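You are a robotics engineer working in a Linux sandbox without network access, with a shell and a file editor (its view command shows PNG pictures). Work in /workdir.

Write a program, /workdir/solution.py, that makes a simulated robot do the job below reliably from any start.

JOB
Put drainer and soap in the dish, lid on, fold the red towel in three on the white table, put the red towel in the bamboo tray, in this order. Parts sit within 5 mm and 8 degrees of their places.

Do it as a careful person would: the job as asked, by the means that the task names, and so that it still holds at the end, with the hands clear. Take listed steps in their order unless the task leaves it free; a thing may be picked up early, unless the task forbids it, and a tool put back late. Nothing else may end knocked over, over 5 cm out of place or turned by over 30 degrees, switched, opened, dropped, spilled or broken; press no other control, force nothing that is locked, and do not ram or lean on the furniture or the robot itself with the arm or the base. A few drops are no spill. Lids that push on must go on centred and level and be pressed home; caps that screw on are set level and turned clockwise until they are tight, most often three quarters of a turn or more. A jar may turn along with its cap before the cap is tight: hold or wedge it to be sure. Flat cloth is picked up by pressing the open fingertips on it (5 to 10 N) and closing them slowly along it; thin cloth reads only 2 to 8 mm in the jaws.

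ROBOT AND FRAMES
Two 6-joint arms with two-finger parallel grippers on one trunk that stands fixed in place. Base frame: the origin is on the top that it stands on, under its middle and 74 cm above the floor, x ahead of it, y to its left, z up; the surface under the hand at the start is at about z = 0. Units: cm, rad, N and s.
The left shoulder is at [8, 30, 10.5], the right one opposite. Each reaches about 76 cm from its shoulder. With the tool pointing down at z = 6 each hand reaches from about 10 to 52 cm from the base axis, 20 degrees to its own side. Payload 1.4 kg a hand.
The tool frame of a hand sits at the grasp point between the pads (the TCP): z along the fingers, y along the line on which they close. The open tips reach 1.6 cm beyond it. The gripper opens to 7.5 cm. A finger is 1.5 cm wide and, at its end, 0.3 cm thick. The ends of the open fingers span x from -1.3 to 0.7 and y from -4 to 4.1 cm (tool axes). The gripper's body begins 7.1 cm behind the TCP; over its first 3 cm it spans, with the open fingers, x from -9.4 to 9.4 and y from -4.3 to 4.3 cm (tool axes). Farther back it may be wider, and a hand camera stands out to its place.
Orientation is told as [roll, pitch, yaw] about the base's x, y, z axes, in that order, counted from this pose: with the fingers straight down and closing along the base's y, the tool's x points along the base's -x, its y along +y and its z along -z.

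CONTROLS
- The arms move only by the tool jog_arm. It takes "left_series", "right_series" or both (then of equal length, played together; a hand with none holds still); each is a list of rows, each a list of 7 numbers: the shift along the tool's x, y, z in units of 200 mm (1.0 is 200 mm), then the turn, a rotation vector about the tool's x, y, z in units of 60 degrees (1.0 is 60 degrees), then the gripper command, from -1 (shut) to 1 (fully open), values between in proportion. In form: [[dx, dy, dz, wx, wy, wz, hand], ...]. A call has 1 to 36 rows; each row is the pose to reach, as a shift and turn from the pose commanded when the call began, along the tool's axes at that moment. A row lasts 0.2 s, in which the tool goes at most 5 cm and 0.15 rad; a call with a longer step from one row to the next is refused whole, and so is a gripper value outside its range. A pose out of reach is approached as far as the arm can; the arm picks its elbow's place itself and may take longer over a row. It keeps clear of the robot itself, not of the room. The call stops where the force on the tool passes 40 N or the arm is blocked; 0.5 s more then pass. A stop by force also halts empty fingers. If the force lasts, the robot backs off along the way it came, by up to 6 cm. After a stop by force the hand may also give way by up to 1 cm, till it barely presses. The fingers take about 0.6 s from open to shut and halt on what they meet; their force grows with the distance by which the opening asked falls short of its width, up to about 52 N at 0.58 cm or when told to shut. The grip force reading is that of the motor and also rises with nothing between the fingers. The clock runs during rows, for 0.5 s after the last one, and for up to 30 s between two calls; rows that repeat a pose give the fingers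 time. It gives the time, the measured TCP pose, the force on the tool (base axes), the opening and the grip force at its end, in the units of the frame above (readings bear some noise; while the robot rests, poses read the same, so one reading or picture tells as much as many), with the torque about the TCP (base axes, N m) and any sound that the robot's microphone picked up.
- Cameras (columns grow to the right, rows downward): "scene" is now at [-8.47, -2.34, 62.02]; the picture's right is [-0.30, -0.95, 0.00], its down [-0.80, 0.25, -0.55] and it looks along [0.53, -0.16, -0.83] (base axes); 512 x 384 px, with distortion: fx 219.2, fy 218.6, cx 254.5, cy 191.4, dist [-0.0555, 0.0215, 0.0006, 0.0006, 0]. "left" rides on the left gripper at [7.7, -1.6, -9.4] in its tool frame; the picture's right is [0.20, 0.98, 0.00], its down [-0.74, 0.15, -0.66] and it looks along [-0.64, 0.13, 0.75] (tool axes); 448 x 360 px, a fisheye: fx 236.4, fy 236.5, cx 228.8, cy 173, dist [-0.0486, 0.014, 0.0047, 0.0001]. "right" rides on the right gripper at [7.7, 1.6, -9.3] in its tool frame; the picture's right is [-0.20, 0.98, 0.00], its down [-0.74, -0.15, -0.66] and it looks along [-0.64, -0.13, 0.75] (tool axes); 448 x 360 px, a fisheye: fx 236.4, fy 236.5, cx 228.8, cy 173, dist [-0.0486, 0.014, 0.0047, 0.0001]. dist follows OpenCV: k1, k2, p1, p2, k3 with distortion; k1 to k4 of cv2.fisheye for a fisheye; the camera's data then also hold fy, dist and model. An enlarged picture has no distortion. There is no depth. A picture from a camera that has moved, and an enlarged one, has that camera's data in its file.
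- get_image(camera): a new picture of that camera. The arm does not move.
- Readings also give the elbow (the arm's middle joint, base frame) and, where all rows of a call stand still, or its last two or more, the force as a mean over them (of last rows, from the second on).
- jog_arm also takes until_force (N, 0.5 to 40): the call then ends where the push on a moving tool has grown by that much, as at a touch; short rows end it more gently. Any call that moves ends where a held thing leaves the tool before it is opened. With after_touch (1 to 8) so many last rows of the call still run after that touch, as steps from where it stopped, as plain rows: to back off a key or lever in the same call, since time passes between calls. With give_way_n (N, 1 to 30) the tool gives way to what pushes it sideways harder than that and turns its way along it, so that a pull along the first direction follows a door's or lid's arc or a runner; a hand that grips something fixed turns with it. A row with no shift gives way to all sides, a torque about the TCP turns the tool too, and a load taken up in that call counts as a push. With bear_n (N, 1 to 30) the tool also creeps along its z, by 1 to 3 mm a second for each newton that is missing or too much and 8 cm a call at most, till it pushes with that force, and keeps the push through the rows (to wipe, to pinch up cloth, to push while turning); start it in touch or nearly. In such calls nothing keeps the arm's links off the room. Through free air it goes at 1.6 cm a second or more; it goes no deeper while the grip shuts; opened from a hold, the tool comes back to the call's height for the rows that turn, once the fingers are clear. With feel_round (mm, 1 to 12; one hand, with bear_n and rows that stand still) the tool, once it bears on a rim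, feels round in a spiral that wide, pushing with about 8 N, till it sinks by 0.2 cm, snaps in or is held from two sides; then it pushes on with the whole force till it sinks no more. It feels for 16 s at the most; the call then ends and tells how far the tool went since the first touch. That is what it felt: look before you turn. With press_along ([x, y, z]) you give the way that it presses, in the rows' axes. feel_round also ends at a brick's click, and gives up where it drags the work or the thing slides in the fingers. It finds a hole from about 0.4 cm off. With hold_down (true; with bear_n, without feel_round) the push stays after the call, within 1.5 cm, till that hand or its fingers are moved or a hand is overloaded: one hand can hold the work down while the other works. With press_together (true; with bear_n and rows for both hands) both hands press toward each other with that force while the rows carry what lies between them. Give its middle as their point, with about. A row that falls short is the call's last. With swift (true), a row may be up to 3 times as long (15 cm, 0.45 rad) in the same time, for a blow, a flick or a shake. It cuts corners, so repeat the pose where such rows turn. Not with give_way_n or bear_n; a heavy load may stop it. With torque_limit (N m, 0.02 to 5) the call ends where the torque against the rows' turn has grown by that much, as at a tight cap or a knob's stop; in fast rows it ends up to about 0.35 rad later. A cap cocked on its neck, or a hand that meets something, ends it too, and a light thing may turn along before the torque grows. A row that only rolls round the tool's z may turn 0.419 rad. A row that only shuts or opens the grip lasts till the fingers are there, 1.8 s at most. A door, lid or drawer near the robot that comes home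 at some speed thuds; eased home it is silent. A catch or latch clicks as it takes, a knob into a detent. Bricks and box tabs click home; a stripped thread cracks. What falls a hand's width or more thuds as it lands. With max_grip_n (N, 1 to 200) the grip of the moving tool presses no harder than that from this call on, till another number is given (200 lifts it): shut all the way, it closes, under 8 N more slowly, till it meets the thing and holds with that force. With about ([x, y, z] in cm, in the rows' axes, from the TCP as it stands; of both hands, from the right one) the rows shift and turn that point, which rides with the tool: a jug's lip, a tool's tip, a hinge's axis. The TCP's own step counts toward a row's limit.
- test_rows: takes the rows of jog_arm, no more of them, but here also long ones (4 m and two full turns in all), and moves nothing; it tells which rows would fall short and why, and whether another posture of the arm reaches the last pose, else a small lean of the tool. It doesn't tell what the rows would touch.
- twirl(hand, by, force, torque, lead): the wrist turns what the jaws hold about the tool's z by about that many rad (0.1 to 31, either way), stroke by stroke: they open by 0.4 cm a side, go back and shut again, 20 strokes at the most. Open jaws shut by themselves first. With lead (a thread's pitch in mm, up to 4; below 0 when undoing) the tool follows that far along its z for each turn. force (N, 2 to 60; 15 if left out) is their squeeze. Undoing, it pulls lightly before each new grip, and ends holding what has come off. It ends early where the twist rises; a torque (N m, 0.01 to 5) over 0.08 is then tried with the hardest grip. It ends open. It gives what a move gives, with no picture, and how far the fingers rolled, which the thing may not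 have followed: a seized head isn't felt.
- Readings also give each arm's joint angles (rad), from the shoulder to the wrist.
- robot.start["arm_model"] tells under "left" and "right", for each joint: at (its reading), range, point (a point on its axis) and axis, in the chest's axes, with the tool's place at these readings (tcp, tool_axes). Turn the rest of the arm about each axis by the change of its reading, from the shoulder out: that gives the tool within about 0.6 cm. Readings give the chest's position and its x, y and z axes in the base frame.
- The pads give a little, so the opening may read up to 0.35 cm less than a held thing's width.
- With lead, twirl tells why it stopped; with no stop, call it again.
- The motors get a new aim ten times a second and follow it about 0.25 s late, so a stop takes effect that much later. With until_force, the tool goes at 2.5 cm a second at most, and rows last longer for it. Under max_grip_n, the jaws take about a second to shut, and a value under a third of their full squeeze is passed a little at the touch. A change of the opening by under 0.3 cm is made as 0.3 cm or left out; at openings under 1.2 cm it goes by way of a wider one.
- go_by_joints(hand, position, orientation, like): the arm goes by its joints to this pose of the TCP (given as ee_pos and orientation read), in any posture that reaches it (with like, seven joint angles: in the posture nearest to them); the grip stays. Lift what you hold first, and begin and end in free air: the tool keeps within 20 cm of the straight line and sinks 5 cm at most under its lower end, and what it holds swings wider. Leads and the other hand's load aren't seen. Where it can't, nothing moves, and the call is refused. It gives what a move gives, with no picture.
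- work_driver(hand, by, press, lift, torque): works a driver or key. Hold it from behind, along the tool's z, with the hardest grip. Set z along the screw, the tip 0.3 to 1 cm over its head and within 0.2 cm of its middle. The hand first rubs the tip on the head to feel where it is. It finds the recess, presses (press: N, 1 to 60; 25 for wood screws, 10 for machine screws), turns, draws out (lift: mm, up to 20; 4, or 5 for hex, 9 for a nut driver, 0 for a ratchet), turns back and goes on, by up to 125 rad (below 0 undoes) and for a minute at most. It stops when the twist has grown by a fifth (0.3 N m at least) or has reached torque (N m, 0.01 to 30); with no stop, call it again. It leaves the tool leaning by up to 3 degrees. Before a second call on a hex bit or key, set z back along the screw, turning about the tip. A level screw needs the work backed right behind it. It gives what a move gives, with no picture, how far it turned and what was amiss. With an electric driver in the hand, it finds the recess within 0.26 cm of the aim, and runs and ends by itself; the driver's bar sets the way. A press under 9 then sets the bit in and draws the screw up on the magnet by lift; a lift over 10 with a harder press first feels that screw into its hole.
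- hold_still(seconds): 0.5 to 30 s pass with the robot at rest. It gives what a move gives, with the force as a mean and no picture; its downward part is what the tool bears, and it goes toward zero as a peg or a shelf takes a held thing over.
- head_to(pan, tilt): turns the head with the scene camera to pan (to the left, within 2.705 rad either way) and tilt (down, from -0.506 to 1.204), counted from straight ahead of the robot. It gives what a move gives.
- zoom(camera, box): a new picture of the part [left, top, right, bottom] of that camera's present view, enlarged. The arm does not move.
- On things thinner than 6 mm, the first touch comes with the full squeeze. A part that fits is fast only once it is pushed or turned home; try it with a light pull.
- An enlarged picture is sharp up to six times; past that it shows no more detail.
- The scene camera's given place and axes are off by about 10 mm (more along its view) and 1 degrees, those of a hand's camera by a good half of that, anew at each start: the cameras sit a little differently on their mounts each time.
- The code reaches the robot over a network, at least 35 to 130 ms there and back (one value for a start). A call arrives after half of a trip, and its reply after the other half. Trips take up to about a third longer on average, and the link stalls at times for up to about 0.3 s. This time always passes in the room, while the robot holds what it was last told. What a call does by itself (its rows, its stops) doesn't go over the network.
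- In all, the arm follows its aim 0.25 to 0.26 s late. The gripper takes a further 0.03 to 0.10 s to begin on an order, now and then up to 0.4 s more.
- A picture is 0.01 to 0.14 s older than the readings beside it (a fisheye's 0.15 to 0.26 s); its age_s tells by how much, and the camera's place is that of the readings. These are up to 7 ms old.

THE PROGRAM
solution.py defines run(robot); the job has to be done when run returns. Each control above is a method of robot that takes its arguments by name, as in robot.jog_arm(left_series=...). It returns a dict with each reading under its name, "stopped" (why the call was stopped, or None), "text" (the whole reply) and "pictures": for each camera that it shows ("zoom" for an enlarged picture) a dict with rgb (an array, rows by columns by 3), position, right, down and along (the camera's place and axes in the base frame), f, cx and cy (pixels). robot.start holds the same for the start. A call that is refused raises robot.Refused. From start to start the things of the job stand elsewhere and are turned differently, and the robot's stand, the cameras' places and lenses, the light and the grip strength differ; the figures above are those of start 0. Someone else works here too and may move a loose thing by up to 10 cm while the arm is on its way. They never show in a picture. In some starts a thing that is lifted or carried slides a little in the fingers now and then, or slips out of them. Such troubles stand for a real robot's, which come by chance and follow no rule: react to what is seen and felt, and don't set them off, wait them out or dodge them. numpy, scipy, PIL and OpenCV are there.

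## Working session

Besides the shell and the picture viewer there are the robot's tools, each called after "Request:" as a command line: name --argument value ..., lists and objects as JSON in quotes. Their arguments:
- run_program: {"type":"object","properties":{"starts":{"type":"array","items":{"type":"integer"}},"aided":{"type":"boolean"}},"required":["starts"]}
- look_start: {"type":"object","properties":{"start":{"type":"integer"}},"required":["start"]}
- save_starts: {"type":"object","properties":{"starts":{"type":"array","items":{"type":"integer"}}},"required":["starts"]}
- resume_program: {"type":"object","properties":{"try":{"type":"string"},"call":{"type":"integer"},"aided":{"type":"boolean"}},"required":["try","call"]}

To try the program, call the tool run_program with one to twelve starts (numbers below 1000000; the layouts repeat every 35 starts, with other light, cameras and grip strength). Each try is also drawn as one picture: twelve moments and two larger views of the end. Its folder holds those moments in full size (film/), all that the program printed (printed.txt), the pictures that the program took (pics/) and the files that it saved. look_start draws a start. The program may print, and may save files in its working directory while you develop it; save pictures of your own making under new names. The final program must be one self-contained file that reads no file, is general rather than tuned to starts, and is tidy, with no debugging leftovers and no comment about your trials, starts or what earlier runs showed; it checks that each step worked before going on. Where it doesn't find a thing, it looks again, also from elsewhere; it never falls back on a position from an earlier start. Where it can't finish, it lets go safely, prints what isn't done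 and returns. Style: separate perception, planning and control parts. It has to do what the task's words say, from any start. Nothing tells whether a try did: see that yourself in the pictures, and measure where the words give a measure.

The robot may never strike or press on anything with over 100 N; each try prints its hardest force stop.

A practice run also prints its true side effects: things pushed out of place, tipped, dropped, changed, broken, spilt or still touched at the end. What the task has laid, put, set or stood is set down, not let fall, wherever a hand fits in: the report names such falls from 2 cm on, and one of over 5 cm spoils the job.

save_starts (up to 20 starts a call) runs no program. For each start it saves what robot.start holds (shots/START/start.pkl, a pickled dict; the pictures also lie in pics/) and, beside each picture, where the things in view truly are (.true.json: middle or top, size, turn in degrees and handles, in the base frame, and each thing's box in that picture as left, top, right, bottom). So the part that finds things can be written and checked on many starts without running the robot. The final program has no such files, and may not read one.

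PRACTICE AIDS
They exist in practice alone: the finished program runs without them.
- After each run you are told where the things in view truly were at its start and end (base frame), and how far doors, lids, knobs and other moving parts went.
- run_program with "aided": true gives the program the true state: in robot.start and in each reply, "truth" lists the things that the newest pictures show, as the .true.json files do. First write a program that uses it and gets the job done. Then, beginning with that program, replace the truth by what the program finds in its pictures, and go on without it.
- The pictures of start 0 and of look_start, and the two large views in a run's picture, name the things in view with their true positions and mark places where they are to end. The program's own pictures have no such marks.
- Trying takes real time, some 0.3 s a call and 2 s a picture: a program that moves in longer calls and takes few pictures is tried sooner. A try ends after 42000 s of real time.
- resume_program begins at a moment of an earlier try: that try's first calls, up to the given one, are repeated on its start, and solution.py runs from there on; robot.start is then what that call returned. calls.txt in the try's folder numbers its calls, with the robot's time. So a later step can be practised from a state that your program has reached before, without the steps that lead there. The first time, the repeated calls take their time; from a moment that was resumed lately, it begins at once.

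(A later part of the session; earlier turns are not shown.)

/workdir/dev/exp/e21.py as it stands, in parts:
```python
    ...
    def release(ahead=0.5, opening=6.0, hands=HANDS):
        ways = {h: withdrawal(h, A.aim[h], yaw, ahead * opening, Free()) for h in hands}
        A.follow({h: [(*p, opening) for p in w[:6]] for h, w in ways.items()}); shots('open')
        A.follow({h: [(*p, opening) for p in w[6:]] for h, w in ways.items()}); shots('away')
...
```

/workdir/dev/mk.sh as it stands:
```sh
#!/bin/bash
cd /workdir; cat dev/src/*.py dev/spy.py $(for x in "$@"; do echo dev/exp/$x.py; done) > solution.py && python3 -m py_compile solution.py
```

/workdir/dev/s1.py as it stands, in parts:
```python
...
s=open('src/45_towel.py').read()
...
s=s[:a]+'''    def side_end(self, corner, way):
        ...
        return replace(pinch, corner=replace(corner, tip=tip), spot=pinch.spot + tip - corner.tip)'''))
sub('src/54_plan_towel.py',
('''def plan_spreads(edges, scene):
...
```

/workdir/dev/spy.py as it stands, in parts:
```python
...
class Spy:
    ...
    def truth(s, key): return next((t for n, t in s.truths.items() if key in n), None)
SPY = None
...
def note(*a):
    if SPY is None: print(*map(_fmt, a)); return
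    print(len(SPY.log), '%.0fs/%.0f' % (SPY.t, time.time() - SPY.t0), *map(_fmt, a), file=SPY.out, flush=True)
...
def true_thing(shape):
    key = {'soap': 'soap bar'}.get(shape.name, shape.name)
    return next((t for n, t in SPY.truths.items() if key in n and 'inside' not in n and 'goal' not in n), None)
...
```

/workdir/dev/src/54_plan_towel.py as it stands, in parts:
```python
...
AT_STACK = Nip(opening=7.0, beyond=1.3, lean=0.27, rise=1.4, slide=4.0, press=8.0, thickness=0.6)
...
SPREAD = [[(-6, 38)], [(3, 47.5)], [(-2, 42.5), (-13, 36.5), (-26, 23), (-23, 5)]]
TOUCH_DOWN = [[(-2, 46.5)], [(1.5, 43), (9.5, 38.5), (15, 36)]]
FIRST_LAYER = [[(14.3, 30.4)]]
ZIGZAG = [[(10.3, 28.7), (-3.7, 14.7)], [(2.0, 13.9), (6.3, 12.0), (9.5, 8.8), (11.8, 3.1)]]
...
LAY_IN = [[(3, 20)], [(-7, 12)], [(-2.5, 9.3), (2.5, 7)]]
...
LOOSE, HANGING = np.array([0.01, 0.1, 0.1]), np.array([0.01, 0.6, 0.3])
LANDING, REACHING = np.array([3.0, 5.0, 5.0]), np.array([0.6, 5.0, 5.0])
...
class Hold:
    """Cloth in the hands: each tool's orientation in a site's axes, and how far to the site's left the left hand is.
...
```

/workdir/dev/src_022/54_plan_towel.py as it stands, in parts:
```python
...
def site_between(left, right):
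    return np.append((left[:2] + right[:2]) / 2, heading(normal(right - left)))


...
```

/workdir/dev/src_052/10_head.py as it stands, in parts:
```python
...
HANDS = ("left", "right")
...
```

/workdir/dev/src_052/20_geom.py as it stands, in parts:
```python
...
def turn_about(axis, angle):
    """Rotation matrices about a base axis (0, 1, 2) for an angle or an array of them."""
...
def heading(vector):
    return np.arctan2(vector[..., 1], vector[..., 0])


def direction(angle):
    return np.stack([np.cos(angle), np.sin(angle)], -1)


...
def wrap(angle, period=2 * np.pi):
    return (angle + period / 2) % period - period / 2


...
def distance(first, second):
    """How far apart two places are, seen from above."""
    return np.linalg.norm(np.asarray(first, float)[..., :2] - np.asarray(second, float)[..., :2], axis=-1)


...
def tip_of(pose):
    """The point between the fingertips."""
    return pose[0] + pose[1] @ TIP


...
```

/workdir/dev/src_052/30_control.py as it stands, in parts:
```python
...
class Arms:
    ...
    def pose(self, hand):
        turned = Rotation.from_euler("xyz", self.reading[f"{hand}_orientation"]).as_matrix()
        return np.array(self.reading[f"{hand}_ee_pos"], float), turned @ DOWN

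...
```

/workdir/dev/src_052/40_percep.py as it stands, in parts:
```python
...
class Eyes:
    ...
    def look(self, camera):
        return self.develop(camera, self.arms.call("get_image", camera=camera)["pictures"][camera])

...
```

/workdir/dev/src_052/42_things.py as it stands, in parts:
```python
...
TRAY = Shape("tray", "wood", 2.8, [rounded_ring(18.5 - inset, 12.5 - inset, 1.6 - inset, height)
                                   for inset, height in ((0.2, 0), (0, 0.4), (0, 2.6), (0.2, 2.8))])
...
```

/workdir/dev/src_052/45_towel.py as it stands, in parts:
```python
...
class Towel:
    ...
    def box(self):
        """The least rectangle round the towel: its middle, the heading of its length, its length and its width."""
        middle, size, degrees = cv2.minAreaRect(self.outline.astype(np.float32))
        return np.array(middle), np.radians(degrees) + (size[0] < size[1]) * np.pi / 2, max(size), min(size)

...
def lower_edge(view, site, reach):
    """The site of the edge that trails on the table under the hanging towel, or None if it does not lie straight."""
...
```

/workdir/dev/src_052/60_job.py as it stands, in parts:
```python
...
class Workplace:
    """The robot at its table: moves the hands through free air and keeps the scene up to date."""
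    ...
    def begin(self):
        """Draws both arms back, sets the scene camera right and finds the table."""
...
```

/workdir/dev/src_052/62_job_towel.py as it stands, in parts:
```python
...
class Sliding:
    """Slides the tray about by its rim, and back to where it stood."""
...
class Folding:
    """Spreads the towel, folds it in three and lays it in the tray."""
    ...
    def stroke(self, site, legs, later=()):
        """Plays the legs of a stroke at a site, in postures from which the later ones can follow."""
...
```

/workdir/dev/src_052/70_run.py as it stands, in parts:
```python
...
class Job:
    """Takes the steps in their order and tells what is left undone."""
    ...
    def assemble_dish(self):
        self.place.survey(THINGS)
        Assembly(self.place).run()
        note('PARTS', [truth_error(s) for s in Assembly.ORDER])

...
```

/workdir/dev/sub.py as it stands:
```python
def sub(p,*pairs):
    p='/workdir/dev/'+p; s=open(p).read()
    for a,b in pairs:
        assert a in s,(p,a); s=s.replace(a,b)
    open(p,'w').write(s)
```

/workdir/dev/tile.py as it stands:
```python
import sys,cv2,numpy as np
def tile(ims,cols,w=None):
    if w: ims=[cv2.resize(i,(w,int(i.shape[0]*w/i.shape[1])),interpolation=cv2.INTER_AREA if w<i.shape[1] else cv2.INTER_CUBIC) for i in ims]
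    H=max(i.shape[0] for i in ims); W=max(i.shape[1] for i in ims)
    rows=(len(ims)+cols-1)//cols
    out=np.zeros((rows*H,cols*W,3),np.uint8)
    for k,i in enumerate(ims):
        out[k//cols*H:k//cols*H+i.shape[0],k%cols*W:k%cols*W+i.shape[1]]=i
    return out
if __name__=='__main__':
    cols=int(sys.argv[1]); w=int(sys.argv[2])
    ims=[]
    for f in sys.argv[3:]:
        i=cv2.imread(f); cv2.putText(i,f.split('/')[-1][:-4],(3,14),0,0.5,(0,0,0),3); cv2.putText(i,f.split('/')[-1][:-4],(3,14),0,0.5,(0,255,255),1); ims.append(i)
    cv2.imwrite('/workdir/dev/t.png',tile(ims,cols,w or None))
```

View /workdir/dev/t.png

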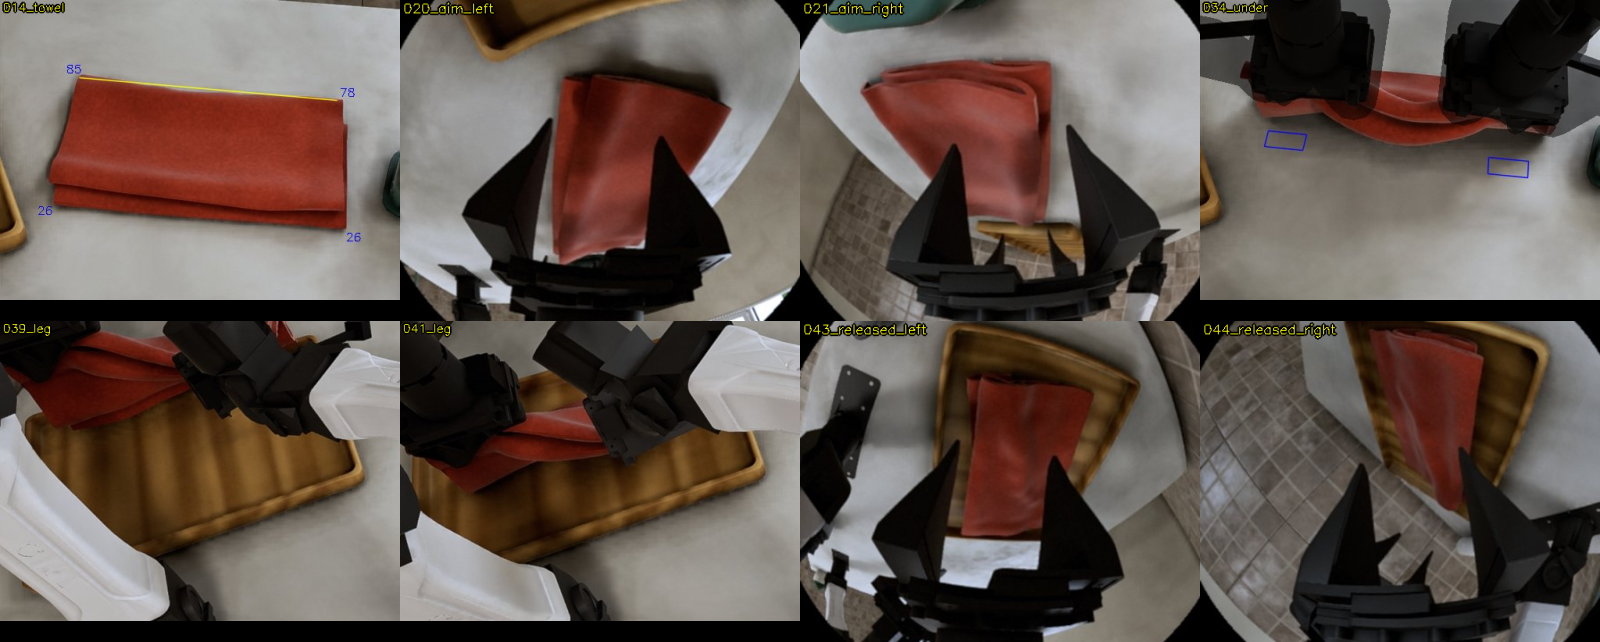

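```bash
cd /workdir/dev; cat > t109.py <<'E'
import glob,re,json,sys,numpy as np
np.set_printoptions(precision=1,suppress=True,linewidth=150)
rows=[]
for f in sorted(glob.glob('/workdir/runs/0[3-9]*/out.txt')):
    if f.split('/')[-2]<sys.argv[1]: continue
    L=open(f).read().split('\n'); idx=[k for k,l in enumerate(L) if ' lower edge ' in l]
    if len(idx)<2: continue
    C=lambda l:np.array(json.loads(re.search(r'\[\[.*\]\]',l)[0]))
    a=[l for l in L[idx[-1]:] if ' T look' in l]; t=[l for l in L[idx[-1]:] if ' towel [' in l]
    if not t: continue
    offs=[]
    for k in idx[-2:]:
        w=L[k].split(); s,e=np.array(json.loads(w[4])),np.array(json.loads(w[5])); offs.append((e-s)[:2]@[np.cos(s[2]),np.sin(s[2])])
    d=np.array([np.cos(e[2]),np.sin(e[2])]); box=json.loads(t[0].split()[3])
    out=[*offs,box[3]]
    if a:
        c=(C(a[0])[:,:2]-e[:2])@d; out+=list(np.sort(c))
    rows.append((f.split('/')[-2][:3]+f.split('/')[-2][9:],np.array(out)))
A=np.array([r[1] for r in rows if len(r[1])>3]); B=np.array([r[1][:3] for r in rows])
print(len(A),len(B)); print(np.percentile(A,[0,5,25,50,75,95,100],axis=0)); print(np.percentile(B,[0,5,25,50,75,95,100],axis=0).T)
for n,r in rows:
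    if r[0]>np.percentile(B[:,0],92) or len(r)>3 and (r[4]>1.5 or r[5]<13.5): print(n,r)
E
python3 t109.py 035
```

```text
54 112
[[-3.3 -0.8 15.9 -0.5 -0.2 11.  11.7]
 [-1.7 -0.5 16.3 -0.3 -0.  11.2 12.2]
 [-0.7  0.  17.1 -0.1  0.1 12.8 14. ]
 [-0.   0.2 17.6 -0.   0.1 14.  15.9]
 [ 0.5  0.4 18.   0.1  0.5 16.2 16.7]
 [ 1.9  0.9 18.9  1.7  1.8 16.8 17.8]
 [ 3.3  1.  19.6  1.8  3.2 17.4 19.6]]
[[-3.3 -1.7 -0.9 -0.2  0.6  1.8  3.3]
 [-1.1 -0.6  0.   0.2  0.3  0.7  1. ]
 [15.9 16.5 17.1 17.6 18.2 18.9 19.6]]
036551 [ 2.1  0.2 18.2]
037540 [ 1.9 -1.  19.6]
042421 [ 1.6  0.8 17.9 -0.1  0.  14.  14.9]
042445 [-0.9  0.1 18.2  1.5  1.6 16.1 16.9]
043585 [ 1.7  0.2 19.1]
044457 [ 1.8  0.7 17.4  1.8  1.9 12.4 17.1]
044479 [ 0.4  0.2 18.   1.8  1.8 16.2 16.4]
044480 [ 1.9 -0.3 18.9 -0.1  1.2 14.  16.6]
044482 [-0.1  0.1 17.7  0.1  3.2 14.7 15. ]
0491001 [ 0.   0.3 16.5 -0.1 -0.  13.4 13.9]
0491002 [-0.8  0.4 16.1  1.8  1.8 12.5 13.1]
0491004 [-1.4  0.  17.5 -0.1 -0.1 13.  13.5]
0491007 [-0.1  0.9 16.4  1.5  1.7 11.4 12.8]
0491008 [-0.4  0.6 17.7 -0.2 -0.2 11.  12.1]
0491009 [ 1.9  0.3 17.2 -0.2  0.1 12.8 13.2]
0491014 [-0.8  0.9 15.9  0.5  1.1 11.2 11.7]
0491026 [ 0.2  0.1 17.6 -0.2  0.1 13.2 15. ]
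0491034 [ 0.9 -0.2 17.3 -0.1 -0.  12.1 13. ]
0491055 [ 0.6  0.  16.8 -0.3  0.1 12.4 14.1]
0501018 [ 0.5  0.  16.7  0.1  0.3 13.1 14.4]
0501019 [-0.4  0.  17.6  0.   0.4 13.5 13.9]
0501027 [-0.4  0.  18.   0.1  0.1 11.1 13. ]
0501028 [ 3.3  0.9 17.   0.1  0.3 11.3 13. ]
0501030 [ 0.5 -0.7 16.8 -0.5  0.5 12.7 14.3]
0501042 [ 0.7  0.1 16.   1.4  1.7 12.  12.3]
0501046 [-1.6  0.5 16.8 -0.1 -0.  13.3 14.2]
0511030 [ 2.1 -0.7 17.1 -0.3  0.5 12.8 16.2]
0511058 [ 0.3  0.7 18.1  0.1  0.5 11.6 14. ]
0511064 [-0.  -0.8 17.9  0.   0.3 11.8 11.9]
0511076 [-0.3  0.6 18.8 -0.2  0.4 13.3 14.2]
0511077 [ 0.1  0.4 18.9  1.7  1.7 14.5 18. ]
0511116 [-0.5  1.  18.6  1.3  1.6 16.6 18.2]
```

```bash
cd /workdir/dev; cat > exp/e23.py <<'E'
def keep_hands(*a): pass
def keep_scene(*a): pass
def keep_fit(*a): pass
VAR = dict(A=TOUCH_DOWN, B=[[(-7, 46.5)], [(-3.5, 43), (2, 40), (11, 39.5), (15, 36)]], C=[[(-5, 46.5)], [(-2, 43), (8, 40.3), (15, 36)]],
           D=[[(2, 46.5)], [(0, 39.5)], [(11, 39.5), (15, 36)]])
class Done(Exception): pass
@guarded
def run(robot):
    def touch_down(self, site):
        for name in 'ABACADABACADAB':
            try:
                self.stroke(site, VAR[name][:1], VAR[name][1:]); self.eyes.look('scene')
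                C = np.array(SPY.truth('towel')['own_corners']); low = np.argsort(C[:, 2])[:2]; d = direction(site[2]); hang = [*((C[low, :2] - site[:2]) @ d), *C[low, 2]]
                self.stroke(site, VAR[name][1:], FIRST_LAYER + ZIGZAG)
                self.stroke(site, FIRST_LAYER); edge = self.lower_edge(site, 7.0)
            except Failed as e:
                note('V', name, e)
                if 'slipped' in str(e): break
                continue
            C = np.array(SPY.truth('towel')['own_corners'])
            note('V', name, np.round(hang, 1), None if edge is None else np.round([(edge - site)[:2] @ d, *((C[low, :2] - edge[:2]) @ direction(edge[2]))], 1))
        raise Done
    Folding.touch_down = touch_down
    J = Job(robot); J.place.begin(); J.assemble_dish()
    try: Folding(J.place, Sliding(J.place)).run()
    except Done: pass
E
bash mk.sh e23
```

```text
(no output)
```

Request:
run_program --starts '[1077,1116,1042,1002,1007,479]' --aided true

```text
start 1077: the program ran to its end; ended at 384 s after 235 calls; force stops 0; side effects: welcome towel is still touched; picture: runs/068_start1077/film.png
truly, at the start (base frame, cm): teal soap dish middle [37.1, -43.3, 0.7], turned 68.0 degrees; slatted soap drainer middle [53.7, -29.5, 0.7], turned -57.0 degrees; purple soap bar middle [50.9, -17.5, 1.0], turned 160.0 degrees; teal china lid middle [25.6, -24.8, 3.2], turned -76.0 degrees; red towel middle [37.8, 2.7, 2.0], its own corners [[46.5, 9.6, 3.8], [36.9, 10.8, 0.3], [18.3, 3.7, 0.3], [38.0, -9.8, 0.3]], 29% lying open; white table top [27.3, 1.2, 0.0], turned 83.0 degrees; bamboo tray inside top [41.6, 25.1, 0.6], turned 67.0 degrees; bamboo tray middle [41.6, 25.1, 1.4], turned 67.0 degrees
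truly, at the end (base frame, cm): teal soap dish middle [37.3, -43.3, 0.7], turned 68.0 degrees; teal china lid middle [37.5, -43.3, 3.7], turned -112.0 degrees; red towel middle [41.1, -10.2, 11.0], its own corners [[46.0, -25.6, 31.0], [41.8, 3.0, 29.5], [25.1, 3.1, 0.3], [30.6, -26.2, 0.3]], 38% lying open; white table top [27.3, 1.2, 0.0], turned 83.0 degrees; bamboo tray inside top [47.3, 38.2, 0.6], turned 67.0 degrees

start 1116: the program ran to its end; ended at 403 s after 212 calls; force stops 0; side effects: welcome towel is still touched; picture: runs/068_start1116/film.png
truly, at the start (base frame, cm): teal soap dish middle [16.5, -13.5, 0.7], turned -15.0 degrees; slatted soap drainer middle [36.0, 2.1, 0.7], turned 9.0 degrees; purple soap bar middle [29.8, 14.1, 1.0], turned 44.0 degrees; teal china lid middle [8.8, 12.9, 3.2], turned -20.0 degrees; red towel middle [50.6, 12.9, 2.0], its own corners [[61.6, 3.2, 1.1], [55.4, 18.3, 0.3], [41.9, 31.0, 0.9], [42.4, 2.5, 0.3]], 30% lying open; white table top [45.2, 27.8, 0.0], turned 34.0 degrees; bamboo tray inside top [70.4, 37.1, 0.6], turned 54.0 degrees; bamboo tray middle [70.4, 37.1, 1.4], turned 54.0 degrees
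truly, at the end (base frame, cm): teal soap dish middle [16.6, -13.5, 0.7], turned -15.0 degrees; teal china lid middle [16.6, -13.3, 3.7], turned -15.0 degrees; red towel middle [35.3, 17.5, 11.7], its own corners [[31.6, 3.8, 29.0], [42.3, 30.3, 30.6], [30.7, 35.5, 0.3], [18.8, 8.3, 0.3]], 35% lying open; white table top [45.2, 27.8, 0.0], turned 34.0 degrees; bamboo tray inside top [70.4, 37.1, 0.6], turned 54.0 degrees; bamboo tray middle [70.4, 37.1, 1.4], turned 54.0 degrees

start 1042: the program ran to its end; ended at 193 s after 150 calls; force stops 0; side effects: welcome towel is still touched; picture: runs/068_start1042/film.png
truly, at the start (base frame, cm): teal soap dish middle [37.1, -43.3, 0.7], turned 68.0 degrees; slatted soap drainer middle [53.7, -29.5, 0.7], turned -57.0 degrees; purple soap bar middle [50.9, -17.5, 1.0], turned 160.0 degrees; teal china lid middle [25.6, -24.8, 3.2], turned -76.0 degrees; red towel middle [37.8, 2.7, 2.0], its own corners [[46.5, 9.6, 3.8], [36.9, 10.8, 0.3], [18.3, 3.7, 0.3], [38.0, -9.8, 0.3]], 29% lying open; white table top [27.3, 1.2, 0.0], turned 83.0 degrees; bamboo tray inside top [41.6, 25.1, 0.6], turned 67.0 degrees; bamboo tray middle [41.6, 25.1, 1.4], turned 67.0 degrees
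truly, at the end (base frame, cm): teal soap dish middle [37.4, -43.4, 0.7], turned 68.0 degrees; teal china lid middle [37.7, -43.3, 3.7], turned -112.0 degrees; red towel middle [20.1, -14.2, 24.5], its own corners [[22.0, -28.5, 45.8], [19.3, -1.1, 43.9], [20.8, 0.9, 1.9], [24.4, -28.3, 1.2]], 9% lying open; white table top [27.3, 1.2, 0.0], turned 83.0 degrees; bamboo tray inside top [47.4, 38.1, 0.6], turned 67.0 degrees

start 1002: the program ran to its end; ended at 354 s after 211 calls; force stops 0; side effects: welcome towel is still touched; picture: runs/068_start1002/film.png
truly, at the start (base frame, cm): teal soap dish middle [40.7, -32.2, 0.7], turned 68.0 degrees; slatted soap drainer middle [54.8, -23.7, 0.7], turned -55.0 degrees; purple soap bar middle [40.3, -18.0, 1.0], turned 157.0 degrees; teal china lid middle [19.0, -24.3, 3.2], turned 99.0 degrees; red towel middle [36.9, 2.7, 1.9], its own corners [[49.1, 10.4, 0.3], [33.4, 8.9, 0.4], [17.2, -0.2, 3.1], [43.8, -9.5, 0.3]], 32% lying open; white table top [31.4, 6.0, 0.0], turned 81.0 degrees; bamboo tray inside top [47.0, 38.8, 0.6], turned 67.0 degrees; bamboo tray middle [47.0, 38.8, 1.4], turned 67.0 degrees
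truly, at the end (base frame, cm): teal soap dish middle [40.7, -32.2, 0.7], turned 68.0 degrees; teal china lid middle [40.8, -32.3, 3.7], turned 68.0 degrees; red towel middle [45.4, -4.6, 11.9], its own corners [[45.7, -18.5, 31.1], [50.6, 9.2, 30.2], [35.4, 11.3, 0.3], [31.1, -18.1, 0.3]], 35% lying open; white table top [31.4, 6.0, 0.0], turned 81.0 degrees; bamboo tray inside top [47.0, 38.8, 0.6], turned 67.0 degrees; bamboo tray middle [47.0, 38.8, 1.4], turned 67.0 degrees

start 1007: the program ran to its end; ended at 399 s after 275 calls; force stops 0; side effects: welcome towel is still touched; picture: runs/068_start1007/film.png
truly, at the start (base frame, cm): teal soap dish middle [37.1, -43.3, 0.7], turned 68.0 degrees; slatted soap drainer middle [53.7, -29.5, 0.7], turned -57.0 degrees; purple soap bar middle [50.9, -17.5, 1.0], turned 160.0 degrees; teal china lid middle [25.6, -24.8, 3.2], turned -76.0 degrees; red towel middle [37.8, 2.7, 2.0], its own corners [[46.5, 9.6, 3.8], [36.9, 10.8, 0.3], [18.3, 3.7, 0.3], [38.0, -9.8, 0.3]], 29% lying open; white table top [27.3, 1.2, 0.0], turned 83.0 degrees; bamboo tray inside top [41.6, 25.1, 0.6], turned 67.0 degrees; bamboo tray middle [41.6, 25.1, 1.4], turned 67.0 degrees
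truly, at the end (base frame, cm): teal soap dish middle [37.1, -43.3, 0.7], turned 68.0 degrees; teal china lid middle [37.4, -43.1, 3.7], turned -112.0 degrees; red towel middle [44.2, -8.8, 11.0], its own corners [[48.6, -23.1, 29.8], [43.5, 5.4, 29.2], [28.9, 3.1, 0.3], [35.9, -25.7, 0.3]], 37% lying open; white table top [27.3, 1.2, 0.0], turned 83.0 degrees; bamboo tray inside top [47.5, 38.1, 0.6], turned 67.0 degrees

start 479: the program ran to its end; ended at 411 s after 248 calls; force stops 0; side effects: welcome towel is still touched; picture: runs/068_start479/film.png
truly, at the start (base frame, cm): teal soap dish middle [39.0, -50.8, 0.7], turned -43.0 degrees; slatted soap drainer middle [19.6, -24.3, 0.7], turned 81.0 degrees; purple soap bar middle [51.4, -26.9, 1.0], turned 135.0 degrees; teal china lid middle [12.3, -48.5, 3.2], turned 62.0 degrees; red towel middle [34.0, -12.0, 1.9], its own corners [[45.4, -3.4, 0.3], [30.3, -5.8, 0.3], [14.8, -16.6, 3.2], [42.4, -23.3, 0.3]], 32% lying open; white table top [26.1, -8.2, 0.0], turned 77.0 degrees; bamboo tray inside top [44.7, 19.2, 0.6], turned 67.0 degrees; bamboo tray middle [44.7, 19.2, 1.4], turned 67.0 degrees; lint roller middle [9.1, 53.0, 2.6], turned 81.0 degrees
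truly, at the end (base frame, cm): teal soap dish middle [39.0, -50.8, 0.7], turned -43.0 degrees; teal china lid middle [39.1, -50.9, 3.7], turned 137.0 degrees; red towel middle [41.7, -5.9, 12.0], its own corners [[46.7, -19.9, 30.8], [41.2, 7.2, 31.6], [26.6, 6.1, 0.4], [33.9, -22.4, 0.3]], 34% lying open; white table top [26.1, -8.2, 0.0], turned 77.0 degrees; bamboo tray inside top [51.3, 37.0, 0.6], turned 65.0 degrees
```

```bash
cd /workdir && cp dev/final_052.py solution.py; for d in runs/068_*; do echo $d; grep " V " $d/out.txt | head -1 | cut -d' ' -f5; grep " V \|CRASH\|FAILED" $d/out.txt | awk '{printf "%s%s ", $4, $6}'; echo; done
```

```text
runs/068_start1002
[-0.7,-1.2,1.3,2.0]
A[0.4,1.6,1.7] B[-0.1,0.1,0.1] A[-1.3,0.1,0.0] C[-0.5,0.0,0.2] A[0.6,0.2,-0.1] D[1.3,0.1,0.2] A[-0.4,0.1,0.2] B[-0.6,0.2,0.0] A[-0.1,0.1,-0.1] C[-1.3,0.2,-0.1] A[-0.2,0.1,0.0] D[0.5,0.1,0.2] A[-2.2,0.2,0.2] B[-0.7,0.1,0.2] 
runs/068_start1007
[-1.1,0.5,0.7,1.7]
A[1.6,-0.0,1.6] B[0.0,0.1,-0.1] A[0.2,1.5,1.4] C[-1.1,-0.1,-0.2] A[0.3,1.6,1.4] D[0.2,0.0,-0.1] A[0.8,1.5,1.5] B[0.7,-0.0,0.1] A[0.2,0.0,-0.2] C[-1.2,0.0,-0.1] A[0.4,0.0,-0.1] D[2.9,-0.1,-0.2] A[0.4,1.5,1.2] B[0.6,-0.1,0.1] 
runs/068_start1042
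[-2.2,-0.4,0.5,1.7]
A[0.2,1.8,1.6] Barms Aarms Carms Aarms Darms Aarms Barms Aarms Carms Aarms Darms Aarms Barms 
runs/068_start1077
[3.0,-0.4,0.3,1.0]
A[0.5,1.7,1.9] B[-0.6,0.0,0.0] A[0.5,0.0,0.1] C[-1.2,0.0,-0.0] A[0.7,0.0,-0.0] D[1.8,0.1,0.1] A[0.7,0.0,-0.0] B[-0.6,0.0,-0.0] A[0.5,0.0,-0.0] C[-1.6,0.0,-0.0] A[0.4,0.0,-0.0] D[2.4,0.1,-0.0] A[1.0,0.0,0.0] B[-1.8,0.0,0.1] 
runs/068_start1116
[-1.1,-0.8,1.7,2.6]
A[2.5,1.7,1.3] B[1.8,-0.2,-0.2] A[0.6,0.0,-0.1] C[1.0,-0.1,-0.1] A[0.2,0.1,-0.1] D[0.9,0.1,1.8] A[0.1,-0.0,0.0] B[0.3,0.0,-0.2] A[1.8,1.6,1.3] C[0.7,-0.1,-0.2] A[1.8,1.7,1.8] D[1.4,1.6,1.8] A[1.6,1.7,1.4] B[0.8,0.0,-0.1] 
runs/068_start479
[-1.3,-7.9,1.0,2.8]
A[-1.8,0.0,0.1] B[-0.3,0.0,0.0] A[-1.6,0.1,-0.0] C[-0.7,-0.0,0.0] A[-0.6,0.2,-0.0] D[0.9,0.1,0.0] A[-1.4,0.1,0.0] B[-0.3,-0.0,0.2] A[-1.1,0.0,0.0] C[-1.5,0.2,-0.1] A[-1.7,0.1,0.0] D[0.9,0.1,0.2] A[-0.8,0.1,0.2] B[0.2,0.1,-0.0] 
```

```bash
cd /workdir/dev; python3 - <<'E'
from sub import sub
sub('src/54_plan_towel.py',("TOUCH_DOWN = [[(-2, 46.5)], [(1.5, 43), (9.5, 38.5), (15, 36)]]","TOUCH_DOWN = [[(-4.5, 46.5)], [(-1.5, 43), (9, 40.2), (15, 36)]]"))
E
cat > exp/e24.py <<'E'
LOW = []
def towel_truth(tag):
    C = np.array(SPY.truth('towel')['own_corners'])
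    if not LOW: LOW.extend(sorted((2, 3) if C[2:, 0].mean() < C[:2, 0].mean() else (0, 1), key=lambda k: -C[k, 1]))
    print(tag, *['%.1f z%.1f' % (distance(C[k], C[3 - k]), C[k, 2]) for k in LOW], end='; ')
@guarded
def run(robot):
    """resume with the stack's edge lifted"""
    global rigid_things
    class Free:
        def clearance(s, hand, poses, *a, **k): return np.ones(3)
        def gap(s, c, r): return np.full(len(c), 9.0)
    rigid_things = lambda *a, **k: Free()
    place = Workplace(robot); A = place.arms; A.opening = {h: 0.0 for h in HANDS}; F = Folding(place, None)
    tips = {h: tip_of(A.pose(h)) for h in HANDS}; F.yaw = site_between(tips['left'], tips['right'])[2] + np.pi
    F.eyes.look('scene'); towel_truth('under'); keep_hands(F.eyes, HANDS, 'under'); t = true_thing(TRAY); c = np.array(t['centre'][:2]); to = heading(c) + np.pi
    site = np.array([*c, to + wrap(np.radians(t['yaw']) - to, np.pi)])
    F.hold = Hold({h: turn_about(1, -AT_STACK.lean) @ turn_about(2, -F.yaw) @ A.pose(h)[1] for h in HANDS}, -distance(*tips.values()) / 2, HANGING, REACHING, 0.65)
    F.stroke(site, LAY_IN); F.release(0.5, 6.0); F.eyes.look('scene'); towel_truth('end')
E
bash mk.sh e24; tail -70 ../runs/045_start603/calls.txt | awk '{printf "%s%s ", $1, substr($4,1,1)}'
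```

```text
181j 182j 183j 184j 185j 186j 187j 188j 189j 190j 191g 192z 193z 194g 195z 196j 197j 198j 199g 200g 201j 202j 203j 204j 205g 206g 207j 208j 209g 210j 211j 212j 213j 214g 215j 216j 217j 218j 219j 220j 221g 222z 223z 224g 225z 226g 227z 228j 229g 230j 231j 232j 233j 234j 235j 236j 237j 238j 239j 240j 241j 242g 243z 244g 245z 246z 247g 248z 249g 250z 
```

Request:
resume_program --try "052_start610" --call 210 --aided true

```text
start 610: the program ran to its end; ended at 262 s after 0 calls; force stops 0; side effects: welcome towel is still touched; picture: runs/069_start610/film.png
truly, at the start (base frame, cm): teal soap dish middle [33.1, -3.9, 0.7], turned 49.0 degrees; slatted soap drainer middle [33.8, -18.1, 0.7], turned -114.0 degrees; purple soap bar middle [19.1, 7.4, 1.0], turned 137.0 degrees; teal china lid middle [17.1, -12.9, 3.2], turned -118.0 degrees; red towel middle [41.1, 22.0, 2.0], its own corners [[55.2, 18.4, 0.8], [43.4, 28.8, 0.3], [26.9, 34.8, 4.1], [38.3, 9.1, 0.3]], 29% lying open; white table top [36.2, 25.1, 0.0], turned 46.0 degrees; bamboo tray middle [62.5, 46.9, 1.4], turned 65.0 degrees
truly, at the end (base frame, cm): teal soap dish middle [33.9, -4.8, 0.7], turned 43.0 degrees; teal china lid middle [33.9, -5.1, 3.7], turned -137.0 degrees; red towel middle [30.3, 20.5, 3.0], its own corners [[29.1, 3.6, 0.7], [42.7, 30.0, 0.6], [33.3, 34.7, 5.7], [21.2, 10.3, 0.3]], 26% lying open; white table top [36.2, 25.1, 0.0], turned 46.0 degrees; bamboo tray inside top [55.4, 15.7, 0.6], turned -24.0 degrees; bamboo tray middle [55.4, 15.7, 1.4], turned -24.0 degrees
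```

```bash
cd /workdir && R=runs/069_start610; python3 dev/tile.py 4 400 $R/*_under*.jpg $R/*_leg.jpg $R/*_released_*.jpg
```

```text
[ WARN:0@0.008] global loadsave.cpp:275 findDecoder imread_('runs/069_start610/*_under*.jpg'): can't open/read file: check file path/integrity
[ WARN:0@0.008] global loadsave.cpp:275 findDecoder imread_('runs/069_start610/*_leg.jpg'): can't open/read file: check file path/integrity
[ WARN:0@0.008] global loadsave.cpp:275 findDecoder imread_('runs/069_start610/*_released_*.jpg'): can't open/read file: check file path/integrity
Traceback (most recent call last):
  File "/workdir/dev/tile.py", line 15, in <module>
    cv2.imwrite('/workdir/dev/t.png',tile(ims,cols,w or None))
                                     ~~~~^^^^^^^^^^^^^^^^^^^^
  File "/workdir/dev/tile.py", line 3, in tile
    if w: ims=[cv2.resize(i,(w,int(i.shape[0]*w/i.shape[1])),interpolation=cv2.INTER_AREA if w<i.shape[1] else cv2.INTER_CUBIC) for i in ims]
                                   ^^^^^^^
AttributeError: 'NoneType' object has no attribute 'shape'
```

View /workdir/dev/t.png

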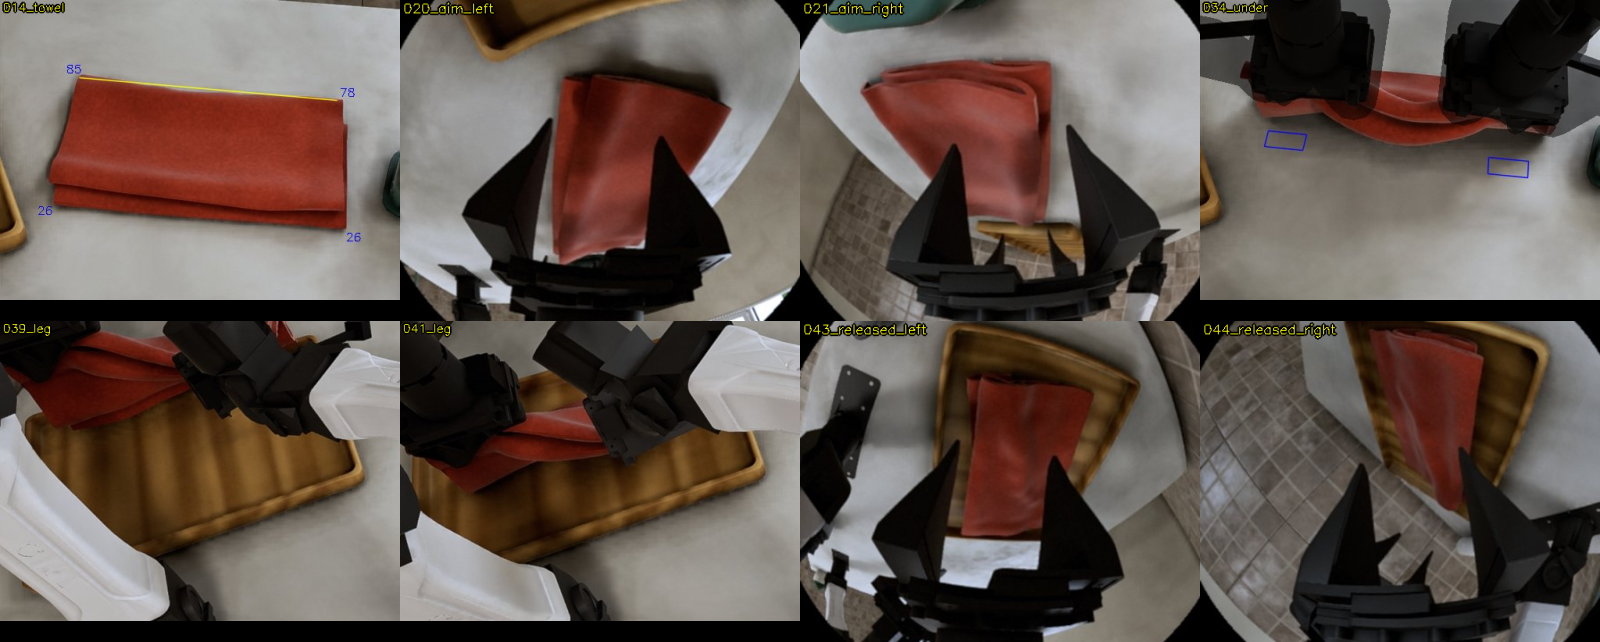

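```bash
tail -2 /workdir/runs/069_start610/out.txt
```

```text
KeyError: 'zoom'
```

Request:
resume_program --try "052_start610" --call 208 --aided true

```text
start 610: the program ran to its end; ended at 276 s after 14 calls; force stops 0; side effects: none; picture: runs/070_start610/film.png
truly, at the start (base frame, cm): teal soap dish middle [33.1, -3.9, 0.7], turned 49.0 degrees; slatted soap drainer middle [33.8, -18.1, 0.7], turned -114.0 degrees; purple soap bar middle [19.1, 7.4, 1.0], turned 137.0 degrees; teal china lid middle [17.1, -12.9, 3.2], turned -118.0 degrees; red towel middle [41.1, 22.0, 2.0], its own corners [[55.2, 18.4, 0.8], [43.4, 28.8, 0.3], [26.9, 34.8, 4.1], [38.3, 9.1, 0.3]], 29% lying open; white table top [36.2, 25.1, 0.0], turned 46.0 degrees; bamboo tray middle [62.5, 46.9, 1.4], turned 65.0 degrees
truly, at the end (base frame, cm): teal soap dish middle [33.9, -4.8, 0.7], turned 43.0 degrees; teal china lid middle [33.9, -5.1, 3.7], turned -137.0 degrees; red towel middle [53.3, 15.7, 1.7], its own corners [[53.8, -1.4, 1.5], [66.4, 25.4, 1.3], [51.2, 32.3, 0.9], [49.4, 3.4, 0.9]], 34% lying open; white table top [36.2, 25.1, 0.0], turned 46.0 degrees; bamboo tray inside top [55.4, 15.7, 0.6], turned -24.0 degrees; bamboo tray middle [55.4, 15.7, 1.4], turned -24.0 degrees
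under 10.5 z5.7 10.4 z0.3; leg 3.2 z19.3 4.0 z14.2; leg 3.5 z11.1 3.8 z6.1; leg 9.5 z8.4 6.5 z0.9; end 16.7 z0.9 6.5 z0.9;
```

```bash
cd /workdir && R=runs/070_start610; ls runs/052_start610/pics | grep "^2[23].*png" | tr '\n' ' '; python3 dev/tile.py 4 400 $R/*_under*.jpg $R/*_leg.jpg $R/*_released_*.jpg $(ls runs/052_start610/pics/23*_zoom.png | head -1) && echo ok
```

```text
223_left.png 224_right.png 234_scene.png 235_zoom.png ok
```

View /workdir/dev/t.png

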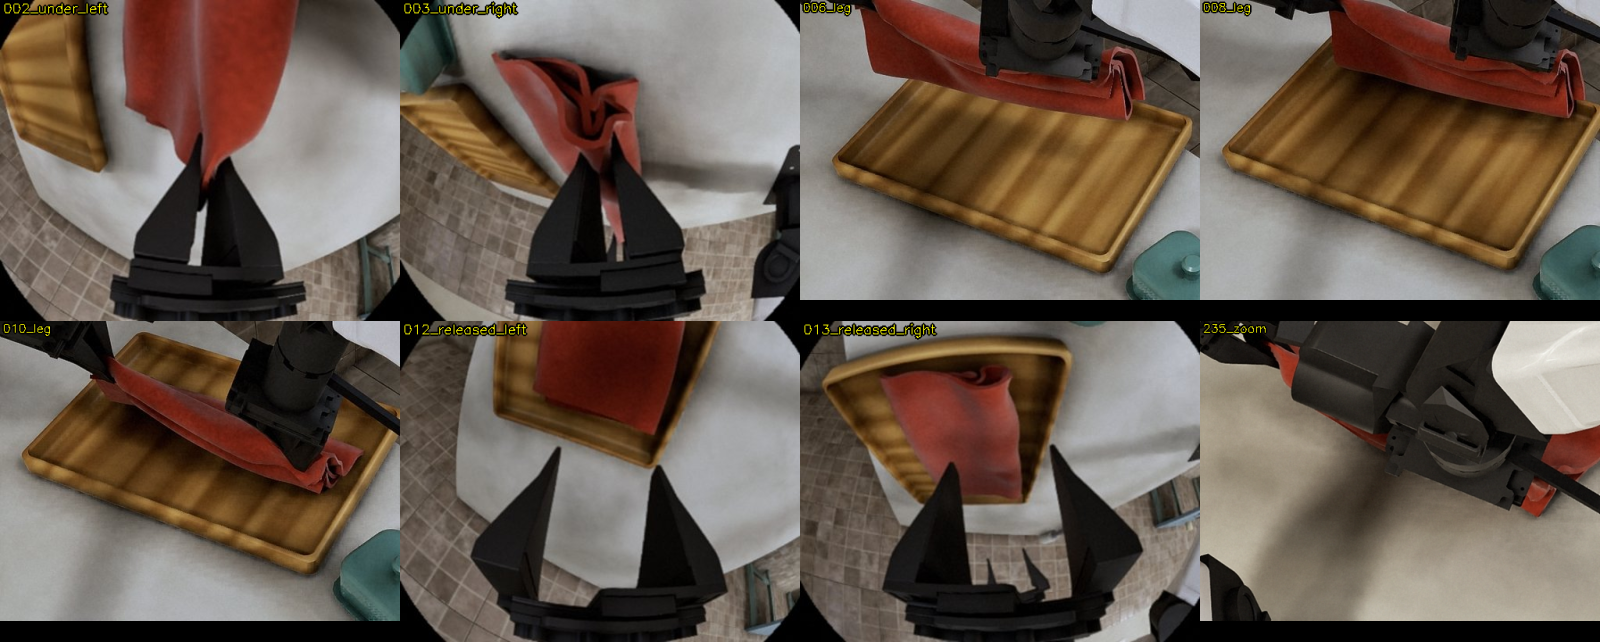

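```bash
cd /workdir; R=runs/066_start610; grep "aimed\|pinch \|pressed\|coax\|under\|lifted" $R/out.txt | cut -c1-220; cat dev/lib.py | head -60; python3 dev/tile.py 4 400 runs/052_start610/pics/224_right.png $R/*_aim_right.jpg $R/*_pressed_right.jpg $R/*_lifted_right.jpg && echo ok; sed -n '/^class Eyes/,/^def /p' dev/src/40_percep.py | head -90
```

```text
14 242s/18 pinch left [29.65,34.03] 0.27 0.09
15 251s/24 pinch right [19.65,13.32] 0.48 0.61
18 256s/31 aimed left [-0.14,0.07] 0.89
19 256s/33 aimed right [-1.93,2.32] 0.94
23 261s/60 coax left 1.06 [-3.60,-1.10,0.50]
27 262s/73 pressed {left:[[3.54,-1.39,0.93],[-4.60,-2.30,5.50]],right:[[4.43,-1.81,3.14],[0.20,0.10,5.40]]}
29 269s/122 lifted {left:0.84,right:0.52}
33 271s/132 aimed right [1.72,0.0] 0.85
38 276s/157 pressed {right:[[4.7,-1.63,2.51],[0.80,10.00,7.80]]}
40 279s/177 lifted {right:1.30}
44 280s/185 under [0.94,0.94,0.94,-0.94,-0.94,-0.94,-0.94,-0.94]
44 280s/185 under [-0.93,-0.94,-0.94,-0.94,-0.94,-0.94,-0.94,-0.94]
import glob,pickle,json,sys,os
sys.path.insert(0,'/workdir/dev')
for _f in sorted(glob.glob('/workdir/dev/'+os.environ.get('SRC','src')+'/*.py')): exec(compile(open(_f).read(),_f,'exec'))
from tile import tile
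np.set_printoptions(precision=2,suppress=True,linewidth=170)
def note(*a): pass
def shot(n):
    s=pickle.load(open(f'/workdir/shots/{n}/start.pkl','rb')); s['truth']=json.load(open(f'/workdir/shots/{n}/pics/000_scene.true.json'))['things']; return s
def rpose(r,h): return np.array(r[h+'_ee_pos']),Rotation.from_euler('xyz',r[h+'_orientation']).as_matrix()@DOWN
def bgr(v): return np.ascontiguousarray(v.rgb[...,::-1])
def dots(im,P,c=(0,255,255),r=1):
    for p in np.reshape(P,(-1,2)):
        if np.all(np.abs(p)<5000): cv2.circle(im,tuple((p*16).astype(int).tolist()),int(r*16),c,-1,cv2.LINE_AA,4)
def poly(im,P,c=(0,255,255),closed=True): cv2.polylines(im,[(np.clip(P,-3000,3000)*16).astype(np.int32)],closed,c,1,cv2.LINE_AA,4)
def label(im,t): cv2.putText(im,str(t),(3,14),0,0.5,(0,0,0),3); cv2.putText(im,str(t),(3,14),0,0.5,(0,255,255),1); return im
def show(ims,cols,w=None): cv2.imwrite('/workdir/dev/t.png',tile(ims,cols,w))
def runlog(d):
    st,log=pickle.load(open(f'/workdir/runs/{d}/log.pkl','rb'))
    for e in log:
        for p in e[-1].get('pictures',{}).values():
            if p['rgb'].ndim<3: p['rgb']=cv2.imdecode(p['rgb'],1)
    return st,log
def u8(v): return np.ascontiguousarray((np.clip(v.rgb,0,1)*255).astype(np.uint8)[...,::-1])
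def find(T,key): return next((t for t in T if key in t['name'] and 'inside' not in t['name']),None)
def keep_fit(*a): pass
def truth_error(s): return None
ok
class Eyes:
    """Takes pictures, and gives them free of colour cast and with the cameras' places corrected."""

    def __init__(self, arms):
        self.arms = arms
        self.white = {camera: np.ones(3) for camera in ("scene", *HANDS)}
        self.correction = {camera: np.zeros(6) for camera in self.white}
        self.mounts = {hand: [] for hand in HANDS}
        for camera, picture in arms.reading.get("pictures", {}).items():
            self.develop(camera, picture)

    def develop(self, camera, picture):
        view = View.of(picture)
        white = white_point(view.rgb)
        if white is not None:
            self.white[camera] = white
        view.rgb = balanced(view.rgb, self.white[camera])
        if camera in HANDS and self.arms.opening[camera] == OPEN and len(self.mounts[camera]) < 5:
            tips = fingertips(self.arms.pose(camera), self.arms.width(camera))
            mount = mount_correction(view, tips, view.rgb.max(-1))
            if mount is not None:
                self.mounts[camera].append(mount)
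                self.correction[camera] = np.median(self.mounts[camera], 0)
        return self.corrected(camera, view)

    def corrected(self, camera, view):
        view = view.moved(self.correction[camera])
        return replace(view, hidden=robot_mask(view, camera, self.arms))

    def look(self, camera):
        return self.develop(camera, self.arms.call("get_image", camera=camera)["pictures"][camera])

    def enlarge(self, camera, whole, points):
        """A close-up that holds these points; `whole` is a picture of that camera from where it is now."""
        pixels = whole.project(np.reshape(points, (-1, 3)))
        frame = np.array(whole.rgb.shape[1::-1], float)
        size = frame * np.clip((np.ptp(pixels, axis=0) / frame).max(), 1 / 6, 0.98)
        corner = np.clip((pixels.min(0) + pixels.max(0) - size) / 2, 0, frame - size - 0.01)
        reply = self.arms.call("zoom", camera=camera, box=[float(value) for value in (*corner, *(corner + size))])
        view = View.of(reply["pictures"]["zoom"])
        view.rgb = balanced(view.rgb, self.white[camera])
        return self.corrected(camera, view)

    def calibrate_scene(self):
        """Corrects the scene camera's place by the base plates, which have to be in view."""
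        self.correction["scene"] = np.zeros(6)
        whole = self.look("scene")
        plates = {hand: self.enlarge("scene", whole, arm_base(hand) + [[-6, -13, 0], [6, 13, 0]]) for hand in HANDS}
        correction = scene_correction(whole, plates)
        if correction is not None:
            self.correction["scene"] = correction
        return correction is not None
```

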